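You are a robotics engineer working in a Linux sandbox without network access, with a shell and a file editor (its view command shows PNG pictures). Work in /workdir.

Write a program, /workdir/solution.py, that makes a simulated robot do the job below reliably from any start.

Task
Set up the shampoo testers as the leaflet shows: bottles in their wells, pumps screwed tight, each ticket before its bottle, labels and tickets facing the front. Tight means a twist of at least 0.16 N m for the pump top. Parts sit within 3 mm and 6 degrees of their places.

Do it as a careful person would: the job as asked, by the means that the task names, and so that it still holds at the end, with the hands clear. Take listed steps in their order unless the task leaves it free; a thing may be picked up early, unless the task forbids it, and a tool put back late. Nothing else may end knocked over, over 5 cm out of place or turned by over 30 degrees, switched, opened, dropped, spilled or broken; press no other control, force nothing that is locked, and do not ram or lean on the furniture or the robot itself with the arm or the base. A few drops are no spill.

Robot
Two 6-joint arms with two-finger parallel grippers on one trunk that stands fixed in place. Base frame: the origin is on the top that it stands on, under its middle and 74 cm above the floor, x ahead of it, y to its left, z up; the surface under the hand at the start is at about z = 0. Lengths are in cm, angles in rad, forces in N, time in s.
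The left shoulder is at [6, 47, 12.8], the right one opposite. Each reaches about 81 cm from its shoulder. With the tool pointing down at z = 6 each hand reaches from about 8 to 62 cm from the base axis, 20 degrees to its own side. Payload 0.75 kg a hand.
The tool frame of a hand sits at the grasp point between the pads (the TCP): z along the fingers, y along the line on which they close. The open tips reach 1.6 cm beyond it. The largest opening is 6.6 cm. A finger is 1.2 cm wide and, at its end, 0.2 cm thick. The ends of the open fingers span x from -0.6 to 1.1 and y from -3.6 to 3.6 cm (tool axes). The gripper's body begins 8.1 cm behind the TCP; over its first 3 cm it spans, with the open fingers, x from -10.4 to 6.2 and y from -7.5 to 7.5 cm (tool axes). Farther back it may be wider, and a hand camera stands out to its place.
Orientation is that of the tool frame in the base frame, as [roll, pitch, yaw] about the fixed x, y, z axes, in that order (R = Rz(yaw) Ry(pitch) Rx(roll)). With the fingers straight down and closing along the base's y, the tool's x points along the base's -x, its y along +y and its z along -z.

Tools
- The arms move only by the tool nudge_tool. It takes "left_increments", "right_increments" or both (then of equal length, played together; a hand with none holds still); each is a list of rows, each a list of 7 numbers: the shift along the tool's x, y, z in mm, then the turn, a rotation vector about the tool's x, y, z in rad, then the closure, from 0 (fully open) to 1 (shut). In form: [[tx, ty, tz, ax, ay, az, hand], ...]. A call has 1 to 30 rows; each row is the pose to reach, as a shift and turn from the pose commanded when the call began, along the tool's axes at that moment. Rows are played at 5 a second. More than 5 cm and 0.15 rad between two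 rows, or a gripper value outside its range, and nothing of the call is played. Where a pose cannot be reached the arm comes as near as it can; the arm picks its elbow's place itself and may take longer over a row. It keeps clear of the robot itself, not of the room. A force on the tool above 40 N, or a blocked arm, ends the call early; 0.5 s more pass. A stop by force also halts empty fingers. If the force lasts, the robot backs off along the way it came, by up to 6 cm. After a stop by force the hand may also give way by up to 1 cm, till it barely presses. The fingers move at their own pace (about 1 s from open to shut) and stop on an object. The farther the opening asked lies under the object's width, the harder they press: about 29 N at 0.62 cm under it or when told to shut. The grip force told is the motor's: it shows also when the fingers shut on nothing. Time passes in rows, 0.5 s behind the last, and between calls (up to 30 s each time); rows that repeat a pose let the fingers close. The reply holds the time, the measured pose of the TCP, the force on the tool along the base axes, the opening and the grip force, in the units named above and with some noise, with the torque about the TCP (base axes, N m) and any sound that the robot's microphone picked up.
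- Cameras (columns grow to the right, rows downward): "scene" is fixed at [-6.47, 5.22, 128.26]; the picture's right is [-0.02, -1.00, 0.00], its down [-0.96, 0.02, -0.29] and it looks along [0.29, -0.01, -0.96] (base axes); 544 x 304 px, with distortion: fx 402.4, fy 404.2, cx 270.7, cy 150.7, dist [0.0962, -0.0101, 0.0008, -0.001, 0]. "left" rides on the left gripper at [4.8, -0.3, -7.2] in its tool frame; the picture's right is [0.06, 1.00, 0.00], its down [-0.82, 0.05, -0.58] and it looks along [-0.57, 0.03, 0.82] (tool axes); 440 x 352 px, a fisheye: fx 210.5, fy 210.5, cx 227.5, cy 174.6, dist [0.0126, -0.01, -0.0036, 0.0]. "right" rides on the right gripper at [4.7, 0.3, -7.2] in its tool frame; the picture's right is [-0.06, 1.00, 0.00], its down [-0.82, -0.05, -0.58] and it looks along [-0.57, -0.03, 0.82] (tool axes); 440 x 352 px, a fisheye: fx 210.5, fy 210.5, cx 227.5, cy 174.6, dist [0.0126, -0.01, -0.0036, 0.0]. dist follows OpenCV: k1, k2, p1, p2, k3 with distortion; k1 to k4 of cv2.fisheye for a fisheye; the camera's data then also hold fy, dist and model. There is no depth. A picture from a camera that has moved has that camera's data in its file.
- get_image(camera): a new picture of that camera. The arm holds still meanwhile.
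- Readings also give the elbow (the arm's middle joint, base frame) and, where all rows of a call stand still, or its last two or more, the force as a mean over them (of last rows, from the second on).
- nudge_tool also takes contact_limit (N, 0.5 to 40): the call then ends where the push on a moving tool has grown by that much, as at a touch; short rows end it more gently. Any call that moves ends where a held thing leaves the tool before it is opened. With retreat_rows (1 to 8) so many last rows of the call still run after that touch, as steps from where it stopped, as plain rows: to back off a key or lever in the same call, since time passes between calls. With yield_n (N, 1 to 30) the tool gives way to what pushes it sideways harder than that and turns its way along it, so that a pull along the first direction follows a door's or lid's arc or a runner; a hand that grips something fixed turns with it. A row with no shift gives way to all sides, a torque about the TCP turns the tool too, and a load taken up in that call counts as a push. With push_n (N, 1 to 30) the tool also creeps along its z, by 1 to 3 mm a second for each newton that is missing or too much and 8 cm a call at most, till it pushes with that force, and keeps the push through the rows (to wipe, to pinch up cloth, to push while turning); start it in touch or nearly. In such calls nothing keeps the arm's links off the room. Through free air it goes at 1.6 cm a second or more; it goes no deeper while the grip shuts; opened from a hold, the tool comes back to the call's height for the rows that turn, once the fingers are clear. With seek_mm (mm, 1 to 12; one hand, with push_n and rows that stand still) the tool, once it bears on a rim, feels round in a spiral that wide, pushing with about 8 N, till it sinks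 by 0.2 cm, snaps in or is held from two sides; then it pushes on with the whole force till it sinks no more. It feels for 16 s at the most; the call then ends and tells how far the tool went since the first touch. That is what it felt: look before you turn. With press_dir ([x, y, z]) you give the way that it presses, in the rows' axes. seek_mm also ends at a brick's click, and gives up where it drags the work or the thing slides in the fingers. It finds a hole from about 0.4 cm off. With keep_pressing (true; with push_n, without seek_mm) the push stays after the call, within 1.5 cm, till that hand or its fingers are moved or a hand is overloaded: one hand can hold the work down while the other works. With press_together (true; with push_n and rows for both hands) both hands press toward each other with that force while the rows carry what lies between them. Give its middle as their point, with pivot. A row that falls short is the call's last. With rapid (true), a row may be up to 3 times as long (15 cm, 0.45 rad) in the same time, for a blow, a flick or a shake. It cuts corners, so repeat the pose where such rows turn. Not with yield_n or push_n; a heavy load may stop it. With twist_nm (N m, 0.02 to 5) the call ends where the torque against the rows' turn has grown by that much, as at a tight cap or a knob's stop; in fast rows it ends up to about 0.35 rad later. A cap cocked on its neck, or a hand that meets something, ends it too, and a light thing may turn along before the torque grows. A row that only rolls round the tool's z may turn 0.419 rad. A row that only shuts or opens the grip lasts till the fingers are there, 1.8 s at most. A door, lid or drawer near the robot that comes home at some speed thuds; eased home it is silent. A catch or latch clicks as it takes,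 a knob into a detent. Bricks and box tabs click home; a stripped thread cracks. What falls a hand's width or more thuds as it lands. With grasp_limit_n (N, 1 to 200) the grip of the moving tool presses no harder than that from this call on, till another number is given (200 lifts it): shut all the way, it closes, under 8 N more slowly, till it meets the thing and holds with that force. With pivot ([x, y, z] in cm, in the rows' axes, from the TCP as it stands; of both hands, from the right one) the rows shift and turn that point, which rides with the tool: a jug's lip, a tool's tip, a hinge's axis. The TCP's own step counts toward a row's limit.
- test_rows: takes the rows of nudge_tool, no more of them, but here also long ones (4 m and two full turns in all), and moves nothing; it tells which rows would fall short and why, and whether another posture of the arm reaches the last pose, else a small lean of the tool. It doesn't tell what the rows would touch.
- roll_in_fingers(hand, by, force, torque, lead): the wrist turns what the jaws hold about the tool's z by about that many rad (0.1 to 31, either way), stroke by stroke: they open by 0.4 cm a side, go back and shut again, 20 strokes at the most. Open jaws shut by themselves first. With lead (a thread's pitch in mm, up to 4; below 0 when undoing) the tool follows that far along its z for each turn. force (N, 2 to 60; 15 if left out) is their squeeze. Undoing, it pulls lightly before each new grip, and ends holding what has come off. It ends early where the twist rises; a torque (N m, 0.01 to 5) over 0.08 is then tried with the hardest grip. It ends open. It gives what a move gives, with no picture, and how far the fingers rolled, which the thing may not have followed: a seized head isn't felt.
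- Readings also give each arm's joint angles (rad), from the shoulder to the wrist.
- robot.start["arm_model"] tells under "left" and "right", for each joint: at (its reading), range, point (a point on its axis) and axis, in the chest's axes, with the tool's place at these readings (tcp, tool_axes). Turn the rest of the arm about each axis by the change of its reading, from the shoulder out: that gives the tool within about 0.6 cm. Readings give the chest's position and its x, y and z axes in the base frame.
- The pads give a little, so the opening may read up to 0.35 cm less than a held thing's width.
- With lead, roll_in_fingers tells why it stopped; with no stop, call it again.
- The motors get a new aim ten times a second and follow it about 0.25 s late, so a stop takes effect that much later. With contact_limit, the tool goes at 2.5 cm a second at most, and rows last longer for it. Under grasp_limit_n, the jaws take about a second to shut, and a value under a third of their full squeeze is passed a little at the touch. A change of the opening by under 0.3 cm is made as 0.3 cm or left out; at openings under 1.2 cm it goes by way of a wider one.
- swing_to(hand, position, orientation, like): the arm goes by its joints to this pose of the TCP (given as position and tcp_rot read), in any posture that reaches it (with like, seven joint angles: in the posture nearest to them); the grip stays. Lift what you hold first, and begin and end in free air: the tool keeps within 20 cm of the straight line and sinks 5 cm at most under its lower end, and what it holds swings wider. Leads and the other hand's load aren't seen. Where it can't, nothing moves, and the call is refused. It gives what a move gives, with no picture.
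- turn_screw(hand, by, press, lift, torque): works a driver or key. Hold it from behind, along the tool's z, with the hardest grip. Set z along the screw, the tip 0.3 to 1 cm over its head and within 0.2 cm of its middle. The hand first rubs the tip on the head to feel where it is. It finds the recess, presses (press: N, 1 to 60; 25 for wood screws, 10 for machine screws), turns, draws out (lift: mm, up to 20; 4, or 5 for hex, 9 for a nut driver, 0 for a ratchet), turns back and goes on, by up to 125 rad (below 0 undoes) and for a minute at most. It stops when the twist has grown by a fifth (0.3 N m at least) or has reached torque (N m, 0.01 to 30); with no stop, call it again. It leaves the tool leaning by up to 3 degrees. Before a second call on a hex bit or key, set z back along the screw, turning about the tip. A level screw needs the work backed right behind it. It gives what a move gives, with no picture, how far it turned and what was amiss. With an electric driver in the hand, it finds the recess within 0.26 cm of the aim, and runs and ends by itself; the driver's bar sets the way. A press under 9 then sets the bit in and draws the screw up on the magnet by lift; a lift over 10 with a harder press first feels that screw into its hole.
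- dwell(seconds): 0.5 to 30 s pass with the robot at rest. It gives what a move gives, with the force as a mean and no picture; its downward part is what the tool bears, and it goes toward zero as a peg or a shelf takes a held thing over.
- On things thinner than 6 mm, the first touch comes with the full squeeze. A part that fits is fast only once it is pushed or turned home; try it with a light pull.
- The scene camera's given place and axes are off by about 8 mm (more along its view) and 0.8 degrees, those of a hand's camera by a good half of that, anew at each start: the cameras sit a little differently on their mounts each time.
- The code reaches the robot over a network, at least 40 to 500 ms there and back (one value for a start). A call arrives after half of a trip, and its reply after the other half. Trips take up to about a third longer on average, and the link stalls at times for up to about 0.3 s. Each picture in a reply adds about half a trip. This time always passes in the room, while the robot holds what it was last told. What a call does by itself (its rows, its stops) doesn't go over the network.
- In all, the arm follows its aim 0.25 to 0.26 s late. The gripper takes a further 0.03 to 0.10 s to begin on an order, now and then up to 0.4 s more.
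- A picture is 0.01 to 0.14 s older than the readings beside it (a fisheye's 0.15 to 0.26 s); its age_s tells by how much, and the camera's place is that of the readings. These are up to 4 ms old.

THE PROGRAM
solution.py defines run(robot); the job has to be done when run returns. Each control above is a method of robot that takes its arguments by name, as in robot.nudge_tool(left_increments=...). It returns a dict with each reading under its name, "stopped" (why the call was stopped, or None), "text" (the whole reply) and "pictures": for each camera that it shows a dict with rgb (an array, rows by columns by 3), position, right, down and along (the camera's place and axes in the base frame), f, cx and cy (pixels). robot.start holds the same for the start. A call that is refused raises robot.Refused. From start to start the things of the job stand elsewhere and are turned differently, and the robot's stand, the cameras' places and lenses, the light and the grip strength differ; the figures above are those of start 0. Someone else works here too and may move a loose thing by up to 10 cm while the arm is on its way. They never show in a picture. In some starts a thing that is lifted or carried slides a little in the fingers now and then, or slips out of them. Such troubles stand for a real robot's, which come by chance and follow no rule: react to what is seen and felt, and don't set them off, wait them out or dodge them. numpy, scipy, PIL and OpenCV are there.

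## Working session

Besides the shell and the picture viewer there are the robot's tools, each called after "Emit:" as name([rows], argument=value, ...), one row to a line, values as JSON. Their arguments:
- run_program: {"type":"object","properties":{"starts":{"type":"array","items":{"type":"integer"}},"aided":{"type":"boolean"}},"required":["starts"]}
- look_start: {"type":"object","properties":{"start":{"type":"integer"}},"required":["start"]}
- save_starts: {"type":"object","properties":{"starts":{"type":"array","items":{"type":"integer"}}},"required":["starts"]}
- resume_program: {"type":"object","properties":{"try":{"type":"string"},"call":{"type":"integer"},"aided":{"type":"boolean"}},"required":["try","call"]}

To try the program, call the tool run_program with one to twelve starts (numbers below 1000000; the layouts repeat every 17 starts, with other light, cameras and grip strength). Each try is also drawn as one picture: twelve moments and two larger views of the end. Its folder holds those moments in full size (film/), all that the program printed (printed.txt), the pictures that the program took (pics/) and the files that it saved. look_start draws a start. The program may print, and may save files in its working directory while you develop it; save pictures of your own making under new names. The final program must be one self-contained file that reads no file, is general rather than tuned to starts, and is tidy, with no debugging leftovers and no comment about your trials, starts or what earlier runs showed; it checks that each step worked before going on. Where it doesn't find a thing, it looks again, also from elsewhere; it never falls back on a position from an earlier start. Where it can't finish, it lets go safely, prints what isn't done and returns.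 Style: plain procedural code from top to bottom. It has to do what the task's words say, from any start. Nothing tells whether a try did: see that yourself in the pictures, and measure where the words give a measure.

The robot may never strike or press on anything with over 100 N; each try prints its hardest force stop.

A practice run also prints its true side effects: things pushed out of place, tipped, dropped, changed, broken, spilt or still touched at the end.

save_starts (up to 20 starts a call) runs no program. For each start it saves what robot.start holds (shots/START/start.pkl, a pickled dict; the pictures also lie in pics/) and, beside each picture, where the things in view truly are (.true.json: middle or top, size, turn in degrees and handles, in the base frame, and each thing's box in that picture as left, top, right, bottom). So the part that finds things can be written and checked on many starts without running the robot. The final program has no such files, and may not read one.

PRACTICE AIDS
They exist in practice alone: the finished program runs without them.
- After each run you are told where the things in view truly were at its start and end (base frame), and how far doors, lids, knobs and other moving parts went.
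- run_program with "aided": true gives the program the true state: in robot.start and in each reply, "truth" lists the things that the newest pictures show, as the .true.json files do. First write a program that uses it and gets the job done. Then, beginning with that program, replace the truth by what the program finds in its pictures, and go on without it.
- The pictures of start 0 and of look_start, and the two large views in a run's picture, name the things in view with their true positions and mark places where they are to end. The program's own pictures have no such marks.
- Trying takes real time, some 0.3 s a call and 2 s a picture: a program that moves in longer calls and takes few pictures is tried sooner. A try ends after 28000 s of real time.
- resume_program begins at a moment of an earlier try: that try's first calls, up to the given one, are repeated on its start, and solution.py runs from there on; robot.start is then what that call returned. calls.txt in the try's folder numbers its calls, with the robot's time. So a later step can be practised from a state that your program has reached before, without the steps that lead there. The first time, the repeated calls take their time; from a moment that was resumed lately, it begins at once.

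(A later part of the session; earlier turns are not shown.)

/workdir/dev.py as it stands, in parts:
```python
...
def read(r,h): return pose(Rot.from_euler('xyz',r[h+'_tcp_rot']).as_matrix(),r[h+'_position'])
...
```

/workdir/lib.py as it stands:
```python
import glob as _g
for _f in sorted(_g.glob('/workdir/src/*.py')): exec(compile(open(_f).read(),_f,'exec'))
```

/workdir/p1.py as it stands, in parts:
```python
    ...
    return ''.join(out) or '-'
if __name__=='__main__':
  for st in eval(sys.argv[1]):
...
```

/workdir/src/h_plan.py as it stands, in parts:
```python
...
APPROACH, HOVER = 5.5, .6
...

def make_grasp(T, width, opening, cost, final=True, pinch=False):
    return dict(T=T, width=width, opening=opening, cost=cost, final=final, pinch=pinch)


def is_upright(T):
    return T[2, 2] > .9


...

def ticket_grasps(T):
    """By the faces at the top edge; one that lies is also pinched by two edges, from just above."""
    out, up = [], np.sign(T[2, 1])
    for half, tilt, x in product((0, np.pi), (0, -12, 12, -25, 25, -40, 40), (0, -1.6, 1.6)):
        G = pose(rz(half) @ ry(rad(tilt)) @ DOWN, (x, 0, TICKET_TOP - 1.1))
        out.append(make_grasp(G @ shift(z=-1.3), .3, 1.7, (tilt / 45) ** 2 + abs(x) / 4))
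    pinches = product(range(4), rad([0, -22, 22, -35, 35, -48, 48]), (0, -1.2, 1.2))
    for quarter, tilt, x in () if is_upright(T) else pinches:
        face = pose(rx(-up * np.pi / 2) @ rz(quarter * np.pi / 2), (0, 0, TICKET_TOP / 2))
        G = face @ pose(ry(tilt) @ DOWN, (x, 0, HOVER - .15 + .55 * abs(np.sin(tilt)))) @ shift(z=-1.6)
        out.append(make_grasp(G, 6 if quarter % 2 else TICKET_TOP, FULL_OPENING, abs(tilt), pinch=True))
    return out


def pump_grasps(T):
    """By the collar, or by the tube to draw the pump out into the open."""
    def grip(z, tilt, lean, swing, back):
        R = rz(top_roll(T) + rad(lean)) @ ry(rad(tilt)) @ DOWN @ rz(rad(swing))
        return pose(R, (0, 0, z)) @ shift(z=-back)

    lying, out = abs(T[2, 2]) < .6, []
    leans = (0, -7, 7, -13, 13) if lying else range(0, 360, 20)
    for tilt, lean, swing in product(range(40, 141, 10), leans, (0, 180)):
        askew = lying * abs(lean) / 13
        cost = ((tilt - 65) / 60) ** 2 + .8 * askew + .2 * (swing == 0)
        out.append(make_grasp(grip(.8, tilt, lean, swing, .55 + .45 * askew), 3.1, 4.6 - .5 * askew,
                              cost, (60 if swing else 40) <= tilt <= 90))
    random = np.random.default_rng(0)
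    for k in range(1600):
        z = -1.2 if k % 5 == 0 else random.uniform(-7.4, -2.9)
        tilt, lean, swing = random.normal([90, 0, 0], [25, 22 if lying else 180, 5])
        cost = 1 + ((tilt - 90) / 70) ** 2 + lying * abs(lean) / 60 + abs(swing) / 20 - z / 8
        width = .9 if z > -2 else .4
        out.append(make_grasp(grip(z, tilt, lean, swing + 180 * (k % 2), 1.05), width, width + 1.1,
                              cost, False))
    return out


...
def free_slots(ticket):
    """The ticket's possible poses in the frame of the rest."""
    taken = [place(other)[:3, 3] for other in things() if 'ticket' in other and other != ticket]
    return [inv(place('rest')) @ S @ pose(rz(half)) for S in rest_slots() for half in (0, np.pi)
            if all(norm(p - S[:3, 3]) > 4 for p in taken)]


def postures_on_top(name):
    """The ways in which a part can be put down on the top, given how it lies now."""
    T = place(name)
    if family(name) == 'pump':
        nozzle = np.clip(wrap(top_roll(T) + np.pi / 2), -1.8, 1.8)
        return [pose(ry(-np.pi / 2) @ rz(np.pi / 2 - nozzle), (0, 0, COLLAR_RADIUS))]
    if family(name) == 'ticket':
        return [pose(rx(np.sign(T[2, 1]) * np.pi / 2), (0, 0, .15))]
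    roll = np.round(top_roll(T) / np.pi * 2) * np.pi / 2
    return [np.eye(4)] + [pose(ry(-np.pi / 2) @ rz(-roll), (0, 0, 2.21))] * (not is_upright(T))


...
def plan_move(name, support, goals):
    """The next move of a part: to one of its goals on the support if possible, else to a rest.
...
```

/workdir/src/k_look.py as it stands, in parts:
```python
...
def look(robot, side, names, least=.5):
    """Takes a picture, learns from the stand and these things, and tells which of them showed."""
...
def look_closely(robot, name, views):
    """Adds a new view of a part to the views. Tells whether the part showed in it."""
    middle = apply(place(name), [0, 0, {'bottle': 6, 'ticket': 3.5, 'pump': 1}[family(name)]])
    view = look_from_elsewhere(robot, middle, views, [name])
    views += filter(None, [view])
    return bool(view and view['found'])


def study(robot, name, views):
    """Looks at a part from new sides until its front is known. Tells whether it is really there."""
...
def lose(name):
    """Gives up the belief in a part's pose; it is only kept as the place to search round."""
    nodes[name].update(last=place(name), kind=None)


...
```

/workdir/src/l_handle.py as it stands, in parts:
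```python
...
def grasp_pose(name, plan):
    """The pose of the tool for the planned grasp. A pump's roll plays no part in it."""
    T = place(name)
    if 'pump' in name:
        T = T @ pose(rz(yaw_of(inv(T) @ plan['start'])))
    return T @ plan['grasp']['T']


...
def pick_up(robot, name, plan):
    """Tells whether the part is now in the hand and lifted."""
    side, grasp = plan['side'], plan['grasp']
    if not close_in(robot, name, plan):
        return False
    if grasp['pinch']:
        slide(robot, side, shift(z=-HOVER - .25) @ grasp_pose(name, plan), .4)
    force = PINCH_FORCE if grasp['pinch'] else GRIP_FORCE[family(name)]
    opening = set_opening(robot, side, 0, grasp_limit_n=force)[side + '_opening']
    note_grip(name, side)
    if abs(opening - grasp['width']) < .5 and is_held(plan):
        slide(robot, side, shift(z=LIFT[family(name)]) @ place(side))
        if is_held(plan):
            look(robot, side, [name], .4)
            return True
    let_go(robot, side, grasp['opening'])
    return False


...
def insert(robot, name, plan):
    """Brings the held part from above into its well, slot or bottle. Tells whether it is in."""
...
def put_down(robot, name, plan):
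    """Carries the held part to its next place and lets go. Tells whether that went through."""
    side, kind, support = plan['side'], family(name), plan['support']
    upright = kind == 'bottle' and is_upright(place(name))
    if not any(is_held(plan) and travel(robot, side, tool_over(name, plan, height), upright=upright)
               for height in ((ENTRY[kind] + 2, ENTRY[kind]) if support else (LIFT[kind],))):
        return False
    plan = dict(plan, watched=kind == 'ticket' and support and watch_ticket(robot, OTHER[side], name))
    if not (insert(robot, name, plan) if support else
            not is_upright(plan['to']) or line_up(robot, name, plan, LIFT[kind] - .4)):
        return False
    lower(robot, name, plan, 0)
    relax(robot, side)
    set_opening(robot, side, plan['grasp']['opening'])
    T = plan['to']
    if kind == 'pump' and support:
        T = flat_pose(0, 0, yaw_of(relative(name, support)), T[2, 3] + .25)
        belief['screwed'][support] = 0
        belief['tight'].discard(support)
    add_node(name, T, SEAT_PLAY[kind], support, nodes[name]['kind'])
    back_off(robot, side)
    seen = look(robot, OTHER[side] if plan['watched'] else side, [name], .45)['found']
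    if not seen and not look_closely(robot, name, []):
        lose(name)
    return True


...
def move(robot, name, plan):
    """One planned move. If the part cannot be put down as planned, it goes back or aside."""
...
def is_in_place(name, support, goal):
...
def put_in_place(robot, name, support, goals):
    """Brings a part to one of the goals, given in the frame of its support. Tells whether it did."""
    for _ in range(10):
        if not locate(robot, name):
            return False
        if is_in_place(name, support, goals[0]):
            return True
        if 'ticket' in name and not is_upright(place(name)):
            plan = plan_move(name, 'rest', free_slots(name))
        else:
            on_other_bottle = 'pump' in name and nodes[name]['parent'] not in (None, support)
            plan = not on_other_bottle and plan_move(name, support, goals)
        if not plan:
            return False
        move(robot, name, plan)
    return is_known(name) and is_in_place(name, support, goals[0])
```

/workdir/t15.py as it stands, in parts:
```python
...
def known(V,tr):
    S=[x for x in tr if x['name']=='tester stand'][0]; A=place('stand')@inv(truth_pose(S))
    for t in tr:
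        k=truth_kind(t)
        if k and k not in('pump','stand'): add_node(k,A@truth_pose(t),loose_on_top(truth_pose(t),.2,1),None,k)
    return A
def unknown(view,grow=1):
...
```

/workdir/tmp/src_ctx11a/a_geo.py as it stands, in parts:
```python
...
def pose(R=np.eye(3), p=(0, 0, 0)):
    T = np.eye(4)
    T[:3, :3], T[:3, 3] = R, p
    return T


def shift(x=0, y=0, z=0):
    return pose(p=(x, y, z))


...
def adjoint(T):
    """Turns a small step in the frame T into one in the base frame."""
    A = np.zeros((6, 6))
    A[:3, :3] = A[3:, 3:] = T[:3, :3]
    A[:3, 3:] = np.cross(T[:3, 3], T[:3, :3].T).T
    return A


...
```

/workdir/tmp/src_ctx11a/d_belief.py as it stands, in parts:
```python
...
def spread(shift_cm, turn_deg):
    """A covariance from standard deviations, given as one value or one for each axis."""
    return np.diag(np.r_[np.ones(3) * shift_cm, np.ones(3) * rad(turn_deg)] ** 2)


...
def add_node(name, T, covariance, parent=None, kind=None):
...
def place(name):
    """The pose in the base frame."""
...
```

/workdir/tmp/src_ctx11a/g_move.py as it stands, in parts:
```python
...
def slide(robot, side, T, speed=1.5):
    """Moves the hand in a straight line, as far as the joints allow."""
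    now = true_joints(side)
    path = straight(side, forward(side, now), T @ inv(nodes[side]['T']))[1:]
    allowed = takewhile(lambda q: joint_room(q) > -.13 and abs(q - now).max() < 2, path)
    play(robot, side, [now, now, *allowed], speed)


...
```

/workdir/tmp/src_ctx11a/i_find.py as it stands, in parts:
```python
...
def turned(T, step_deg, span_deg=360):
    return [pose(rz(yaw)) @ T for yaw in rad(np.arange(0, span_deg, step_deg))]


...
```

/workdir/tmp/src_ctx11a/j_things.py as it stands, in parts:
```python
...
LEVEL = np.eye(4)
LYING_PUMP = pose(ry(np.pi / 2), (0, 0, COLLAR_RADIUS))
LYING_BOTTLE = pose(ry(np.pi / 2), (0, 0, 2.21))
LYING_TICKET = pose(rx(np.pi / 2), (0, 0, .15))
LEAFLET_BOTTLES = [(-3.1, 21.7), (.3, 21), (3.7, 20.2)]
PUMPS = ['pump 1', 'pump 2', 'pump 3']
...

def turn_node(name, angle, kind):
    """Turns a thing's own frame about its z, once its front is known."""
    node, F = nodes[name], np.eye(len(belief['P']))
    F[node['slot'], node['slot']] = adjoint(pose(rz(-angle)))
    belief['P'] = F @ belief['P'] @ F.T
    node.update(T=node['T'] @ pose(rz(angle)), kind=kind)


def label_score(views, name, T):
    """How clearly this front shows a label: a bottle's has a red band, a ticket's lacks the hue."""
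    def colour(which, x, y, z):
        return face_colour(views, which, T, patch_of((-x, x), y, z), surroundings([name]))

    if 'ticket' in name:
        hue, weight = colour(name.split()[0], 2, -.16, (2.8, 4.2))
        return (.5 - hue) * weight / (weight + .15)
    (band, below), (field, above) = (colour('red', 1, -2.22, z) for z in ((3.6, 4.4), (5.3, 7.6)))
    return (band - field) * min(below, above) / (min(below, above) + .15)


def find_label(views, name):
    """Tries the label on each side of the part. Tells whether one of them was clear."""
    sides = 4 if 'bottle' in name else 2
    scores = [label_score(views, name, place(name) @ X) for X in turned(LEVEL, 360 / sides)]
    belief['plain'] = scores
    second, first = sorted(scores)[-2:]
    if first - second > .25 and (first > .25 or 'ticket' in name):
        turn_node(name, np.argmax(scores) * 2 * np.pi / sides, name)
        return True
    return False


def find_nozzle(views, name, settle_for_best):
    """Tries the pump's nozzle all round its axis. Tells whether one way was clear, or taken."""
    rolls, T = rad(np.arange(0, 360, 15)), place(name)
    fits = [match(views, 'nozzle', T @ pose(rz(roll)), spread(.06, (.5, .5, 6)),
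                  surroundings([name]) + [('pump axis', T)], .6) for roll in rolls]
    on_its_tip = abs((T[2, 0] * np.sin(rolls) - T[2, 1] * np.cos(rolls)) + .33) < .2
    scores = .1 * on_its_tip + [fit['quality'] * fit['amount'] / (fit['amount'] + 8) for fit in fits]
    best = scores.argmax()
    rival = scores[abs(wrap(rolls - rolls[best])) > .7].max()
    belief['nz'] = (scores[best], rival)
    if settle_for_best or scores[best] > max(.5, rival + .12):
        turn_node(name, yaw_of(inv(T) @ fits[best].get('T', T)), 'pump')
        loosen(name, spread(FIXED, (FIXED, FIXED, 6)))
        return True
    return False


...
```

View /workdir/tmp/a.png

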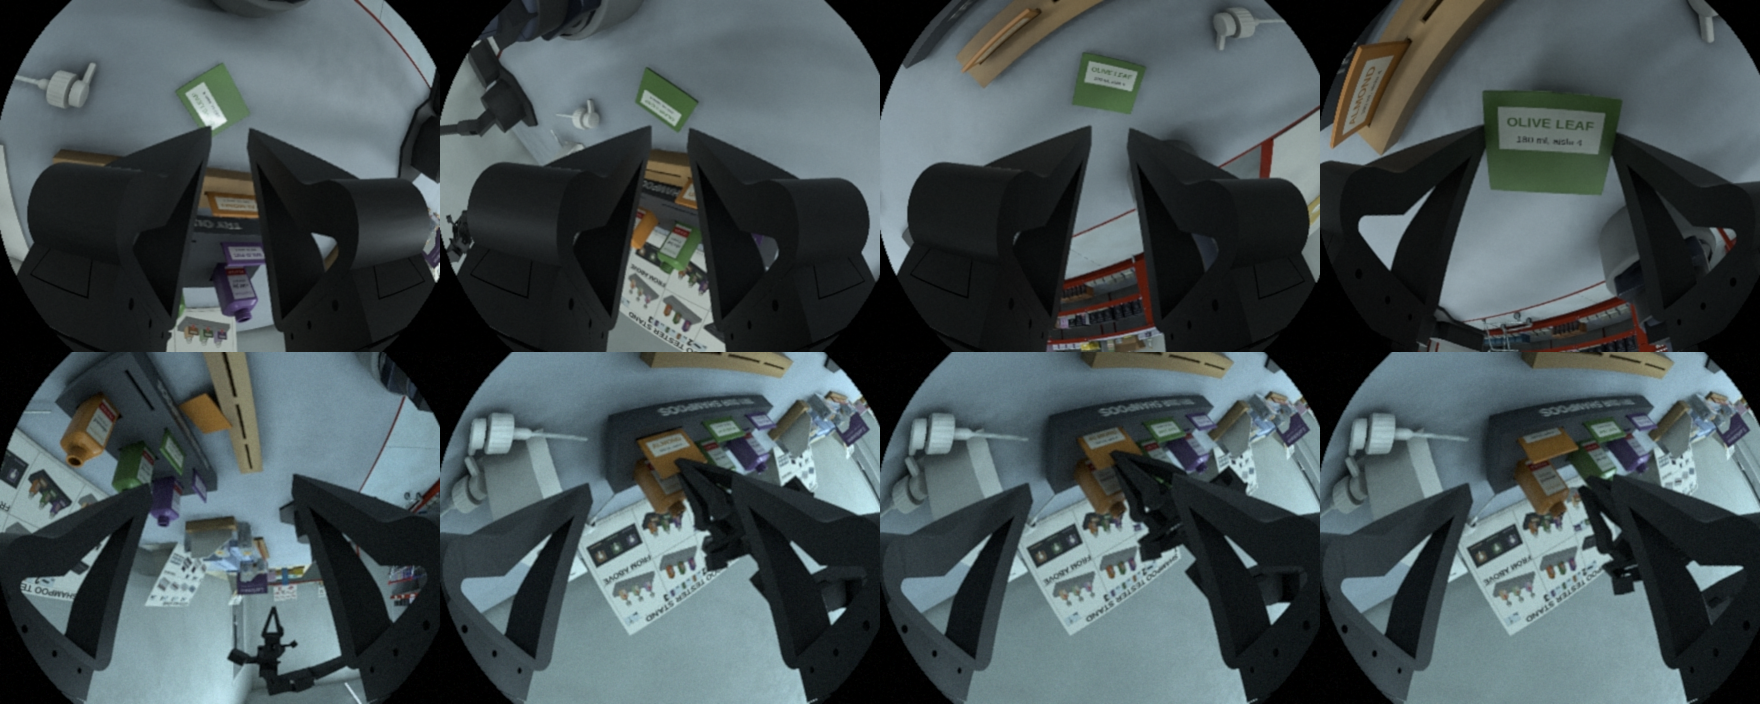

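```bash
cd /workdir && python - <<'E'
p='src/j_things.py'; s=open(p).read()
a=s.index('def turn_node'); b=s.index('def label_score')
s=s[:a]+'''def reframe(name, X, kind):
    """Changes a thing's own frame, once its front is known."""
    node, F = nodes[name], np.eye(len(belief['P']))
    F[node['slot'], node['slot']] = adjoint(inv(X))
    belief['P'] = F @ belief['P'] @ F.T
    node.update(T=node['T'] @ X, kind=kind)


def turn_node(name, angle, kind):
    reframe(name, pose(rz(angle)), kind)


'''+s[b:]
a=s.index('def find_label'); b=s.index('def find_nozzle')
s=s[:a]+'''def find_label(views, name):
    """Tries the label in each of four ways. Tells whether one was clear, or at least its side.

    A fallen ticket that shows a plain face stays a mere card, as its way up is still unknown."""
    ways = turned(LEVEL, 90) if 'bottle' in name else turned(LEVEL, 180) + turned(UPSIDE_DOWN, 180)
    scores = [label_score(views, name, place(name) @ X) for X in ways]
    belief['plain'] = scores
    third, second, first = sorted(scores)[1:]
    if first > max(second, 0) + .25:
        reframe(name, ways[np.argmax(scores)], name)
    elif 'ticket' in name and not nodes[name]['parent'] and third < -.3 < second:
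        reframe(name, ways[np.argmax(scores[:2])], nodes[name]['kind'])
    else:
        return False
    return True


'''+s[b:]
s=s.replace("LYING_BOTTLE = pose(ry(np.pi / 2), (0, 0, 2.21))\nLYING_TICKET = pose(rx(np.pi / 2), (0, 0, .15))\n","LYING_BOTTLE = pose(ry(np.pi / 2), (0, 0, 2.21))\nUPSIDE_DOWN = pose(ry(np.pi), (0, 0, TICKET_TOP))\n")
open(p,'w').write(s)

p='src/h_plan.py'; s=open(p).read()
a=s.index('def ticket_grasps'); b=s.index('def pump_grasps')
s=s[:a]+'''def ticket_grasps(T):
    """By the faces at the top edge; a fallen one is pinched by two edges with the fingers' ends.

    A pinch begins hovering over a face, and holds the way from there down to the edges."""
    out = []
    for half, tilt, x in product((0, np.pi), (0, -12, 12, -25, 25, -40, 40), (0, -1.6, 1.6)):
        G = pose(rz(half) @ ry(rad(tilt)) @ DOWN, (x, 0, TICKET_TOP - 1.1))
        out += [make_grasp(G @ shift(z=-1.3), .3, 1.7, (tilt / 45) ** 2 + abs(x) / 4)] * (T[2, 2] > .5)
    pinches = product((-1, 1), range(4), rad([0, -22, 22, -35, 35, -44, 44, -52, 52]), (0, -1.2, 1.2))
    for up, quarter, tilt, x in () if is_upright(T) else pinches:
        face = pose(rx(-up * np.pi / 2) @ rz(quarter * np.pi / 2), (0, 0, TICKET_TOP / 2))
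        G = face @ pose(ry(tilt) @ DOWN, (x, 0, HOVER - .15 + .55 * abs(np.sin(tilt)))) @ shift(z=-1.6)
        out.append(make_grasp(G, 6 if quarter % 2 else TICKET_TOP, FULL_OPENING, abs(tilt),
                              pinch=-up * (HOVER + .25)))
    return out


'''+s[b:]
s=s.replace("pinch=False","pinch=0").replace("* (T[2, 2] > .5)","* int(T[2, 2] > .5)")
s=s.replace("        return [pose(rx(np.sign(T[2, 1]) * np.pi / 2), (0, 0, .15))]\n","        return [pose(rx(up * np.pi / 2), (0, 0, .15)) for up in (-1, 1) if up * T[2, 1] > -.5]\n")
s+='''

def next_move(name, support, goals):
    """A fallen ticket is first stood up in the rest or in its slot, facing either way."""
    if 'ticket' in name and not is_upright(place(name)):
        plans = [plan_move(name, 'rest', free_slots(name)),
                 plan_move(name, support, [goals[0], goals[0] @ pose(rz(np.pi))])]
        return min(filter(None, plans), key=lambda plan: plan['cost'], default=None)
    on_other_bottle = 'pump' in name and nodes[name]['parent'] not in (None, support)
    return None if on_other_bottle else plan_move(name, support, goals)
'''
open(p,'w').write(s)

p='src/l_handle.py'; s=open(p).read()
s=s.replace("        slide(robot, side, shift(z=-HOVER - .25) @ grasp_pose(name, plan), .4)\n","        slide(robot, side, place(name) @ shift(y=grasp['pinch']) @ grasp['T'], .4)\n")
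a=s.index("        if 'ticket' in name and not is_upright(place(name)):"); b=s.index("        if not plan:\n            return False\n        move(")
s=s[:a]+"        plan = next_move(name, support, goals)\n"+s[b:]
s=s.replace('''    seen = look(robot, OTHER[side] if plan['watched'] else side, [name], .45)['found']
    if not seen and not look_closely(robot, name, []):
        lose(name)
''','''    seen = look(robot, OTHER[side] if plan['watched'] else side, [name], .45)['found']
    way_up_unknown = support and 'card' in nodes[name]['kind']
    if not (study(robot, name, []) if way_up_unknown else seen or look_closely(robot, name, [])):
        lose(name)
''')
open(p,'w').write(s)
E
grep -n LYING_TICKET src/*.py; sed -n 199,215p src/e_match.py; grep -n "'ticket' in kind\|'card'\| card" src/*.py
cat > p3.py <<'E'
import sys,pickle,glob,time
sys.path.insert(0,'/workdir')
import lib
from lib import *
np.set_printoptions(precision=2,suppress=True,linewidth=180)
def load(path):
    n,a,b,c,extra=pickle.load(open(path,'rb')); nodes.clear(); nodes.update(a); belief.clear(); belief.update(b); hands.clear(); hands.update(c); return extra
def chain(name,flip=False):
    x=(list(HUES).index(name.split()[0])-1)*9.5; goals=[shift(x,SLOT_Y,SLOT_FLOOR) if 'ticket' in name else shift(x,WELL_Y,WELL_FLOOR)]; out=[]
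    for _ in range(7):
        t=time.time(); plan=next_move(name,'stand',goals)
        if not plan: return out+['NONE']
        G=plan['start']@plan['grasp']['T']; X=place(plan['support'])@plan['to']
        out.append(f"{plan['side'][0]}{np.degrees(np.arccos(-G[2,2])):.0f} c{plan['cost']:.1f}>{plan['support'] or X[:2,3].round()} {time.time()-t:.0f}s")
        add_node(name,plan['to'],spread(.1,1),plan['support'],name)
        if flip and plan['support']: reframe(name,UPSIDE_DOWN,name); flip=False; out.append('flip')
        if is_in_place(name,'stand',goals[0]): break
    return out
if __name__=='__main__':
  for path in ['133/cp_plan416a','134/cp_plan254f','132/cp_plan403a','135/cp_plan278f']:
    for flip in (0,1):
        name=load(f'runs/058_start{path}.pkl')['name']; T=place(name); print(path,T[2,1].round(1),' | '.join(chain(name,flip)),flush=True)
E
timeout 560 python p3.py
```

```text
def least_error(views, kind, T):
    """What a match cannot tell: seen edge-on, a ticket does not show how it sits in its plane."""
    if kind.split()[-1] in ('ticket', 'card') and all(facing(v['pose'][:3, 3], T) < .2 for v in views):
        return spread((3, .03, 3), (.3, 45, .15))
    return spread(.03, .15)


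def refine(views, kind, T, covariance, others, change, lenient):
    """Draws the edges to those in the pictures, beginning with this step away from T."""
    floor = least_error(views, kind, T)
    for reach in (4, 3, 2, 2):
        found, guess = [], T @ step_pose(change)
        for view in views:
            i = visible_edges(view, kind, guess, others)
            if len(i):
                uv, normal, weight, J = edge_geometry(view, kind, guess, i)
                found.append((J, weight) + find_edges(view, uv, normal, SHAPES[kind]['contrast'][i],
src/b_shapes.py:142:        shapes[name + ' ticket'], shapes[name + ' card'] = shape(ticket), shape(ticket[:-1])
src/e_match.py:201:    if kind.split()[-1] in ('ticket', 'card') and all(facing(v['pose'][:3, 3], T) < .2 for v in views):
src/j_things.py:94:                 spread((.25, .12, .05), (3, .5, 1.5)), 'rest', hue + ' card')
src/j_things.py:119:                                'ticket': (hue + ' card', hue, 4, 2.6),
src/j_things.py:170:    A fallen ticket that shows a plain face stays a mere card, as its way up is still unknown."""
src/l_handle.py:208:    way_up_unknown = support and 'card' in nodes[name]['kind']
133/cp_plan416a 1.0 l2 c1.4>[12. 18.] 35s | r22 c0.4>stand 31s | r0 c0.1>stand 0s
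133/cp_plan416a 1.0 l2 c1.4>[12. 18.] 39s | r22 c0.4>stand 31s | flip | r68 c1.8>[ 12. -24.] 9s | r22 c0.4>stand 8s | r0 c0.1>stand 0s
134/cp_plan254f 1.0 l1 c2.0>[30. 24.] 22s | l52 c0.9>stand 18s | l12 c0.1>stand 0s
134/cp_plan254f 1.0 l1 c2.0>[30. 24.] 22s | l52 c0.9>stand 18s | flip | l38 c3.0>[48. 33.] 7s | l52 c0.9>stand 15s | l12 c0.1>stand 0s
132/cp_plan403a 0.9 r15 c2.2>[12. 12.] 15s | l22 c0.5>rest 20s | l12 c0.1>stand 0s
132/cp_plan403a 0.9 r15 c2.2>[12. 12.] 15s | l22 c0.5>rest 20s | flip | l68 c2.0>[12. 24.] 14s | l22 c0.5>rest 20s | l12 c0.1>stand 0s
135/cp_plan278f -1.0 l1 c1.4>[12. 15.] 9s | l22 c0.4>rest 1s | l0 c0.0>stand 0s
135/cp_plan278f -1.0 l1 c1.4>[12. 15.] 9s | l22 c0.4>rest 1s | flip | l68 c1.8>[12. 15.] 11s | l22 c0.4>rest 1s | l0 c0.0>stand 0s
```

```bash
cd /workdir && cat solution.py && cat drops.py && wc -l src/*.py
```

```text
import sys; sys.path.insert(0,'/workdir')
import harness, lib, drops
def run(robot):
    harness.main(robot, drops.job(1,2))
"""dev only: makes held things fall at random moments, to practise the recovery"""
import lib, harness, pickle
from lib import *
from harness import say, truth_kind, S
LEFT={}
def inject(seed):
    rng=np.random.default_rng(seed); inner=lib.send
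    def send_(robot,side,commands,**o):
        name=load_of(side)
        if name in LEFT and not hands[side]['emptied'] and hands[side]['closure']>.9 and len(commands)>3 and not o:
            k=LEFT[name]
            if k<len(commands)-2:
                del LEFT[name]
                inner(robot,side,commands[:k+1]); p=place(name)[:3,3]; c=hands[side]['closure']; op=nodes[side+' arm']['opening']
                hands[side]['closure']=max(0,1-(op+1.2)/6.6); inner(robot,side,[hands[side]['command']]*4)
                hands[side]['closure']=c; inner(robot,side,[hands[side]['command']]*2)
                hands[side]['emptied']=True; get_in_step(robot,side)
                robot.get_image(camera='scene'); t=[t for t in robot.truth if truth_kind(t)==name]
                B=inv(place('stand'))
                say('DROP',name,'from',apply(B,p),*([ 'to',apply(B,np.array(t[0]['centre'])),'tilt',t[0]['tilt'],'yaw',t[0]['yaw']] if t else ['unseen']))
                return dict(belief['reply'],stopped='the held thing left the tool')
            LEFT[name]=k-(len(commands)-2)
        return inner(robot,side,commands,**o)
    lib.send=send_
    return rng
def job(bottles=1,tickets=3):
    def f(robot):
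        rng=inject(int(abs(robot.start['left_position'][0])*100))
        lib.begin_belief(robot.start); lib.begin_hands(robot.start); belief['clutter']=unseen_room(12)
        for side in MIRROR: lib.get_in_step(robot,side); lib.park(robot,side)
        order=lib.explore(robot); columns={hue:(k-1)*WELL_PITCH for k,hue in enumerate(order)}
        for hue in rng.permutation(order)[:bottles]: LEFT[hue+' bottle']=int(rng.integers(4,14))
        for hue in rng.permutation(order)[:tickets]: LEFT[hue+' ticket']=int(rng.integers(3,10))
        for hue,x in columns.items(): say('RESULT',hue,'bottle',lib.put_in_place(robot,hue+' bottle','stand',[shift(x,WELL_Y,WELL_FLOOR)]))
        for hue,x in columns.items(): say('RESULT',hue,'ticket',lib.put_in_place(robot,hue+' ticket','stand',[shift(x,SLOT_Y,SLOT_FLOOR)]))
        for side in MIRROR: lib.park(robot,side)
    return f
_pm=lib.plan_move
def pm_(name,support,goals):
    pickle.dump((S['robot'].n,nodes,belief,hands,dict(name=name,support=support,goals=goals)),open(f'cp_plan{S["robot"].n}{name[0]}.pkl','wb'))
    return _pm(name,support,goals)
lib.plan_move=pm_
_ng=lib.note_grip
def ng_(name,side):
    _ng(name,side); say('grip',name,'open',nodes[side+' arm']['opening'],'tipz',apply(place(side),[0,0,1.6])[2].round(2),'Fz',belief['reply'][side+'_force'][2])
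lib.note_grip=ng_
    92 src/a_geo.py
   146 src/b_shapes.py
    82 src/c_arm.py
   158 src/d_belief.py
   276 src/e_match.py
   184 src/f_room.py
   171 src/g_move.py
   225 src/h_plan.py
   148 src/i_find.py
   213 src/j_things.py
   241 src/k_look.py
   260 src/l_handle.py
   147 src/m_screw.py
    87 src/z_run.py
  2430 total
```

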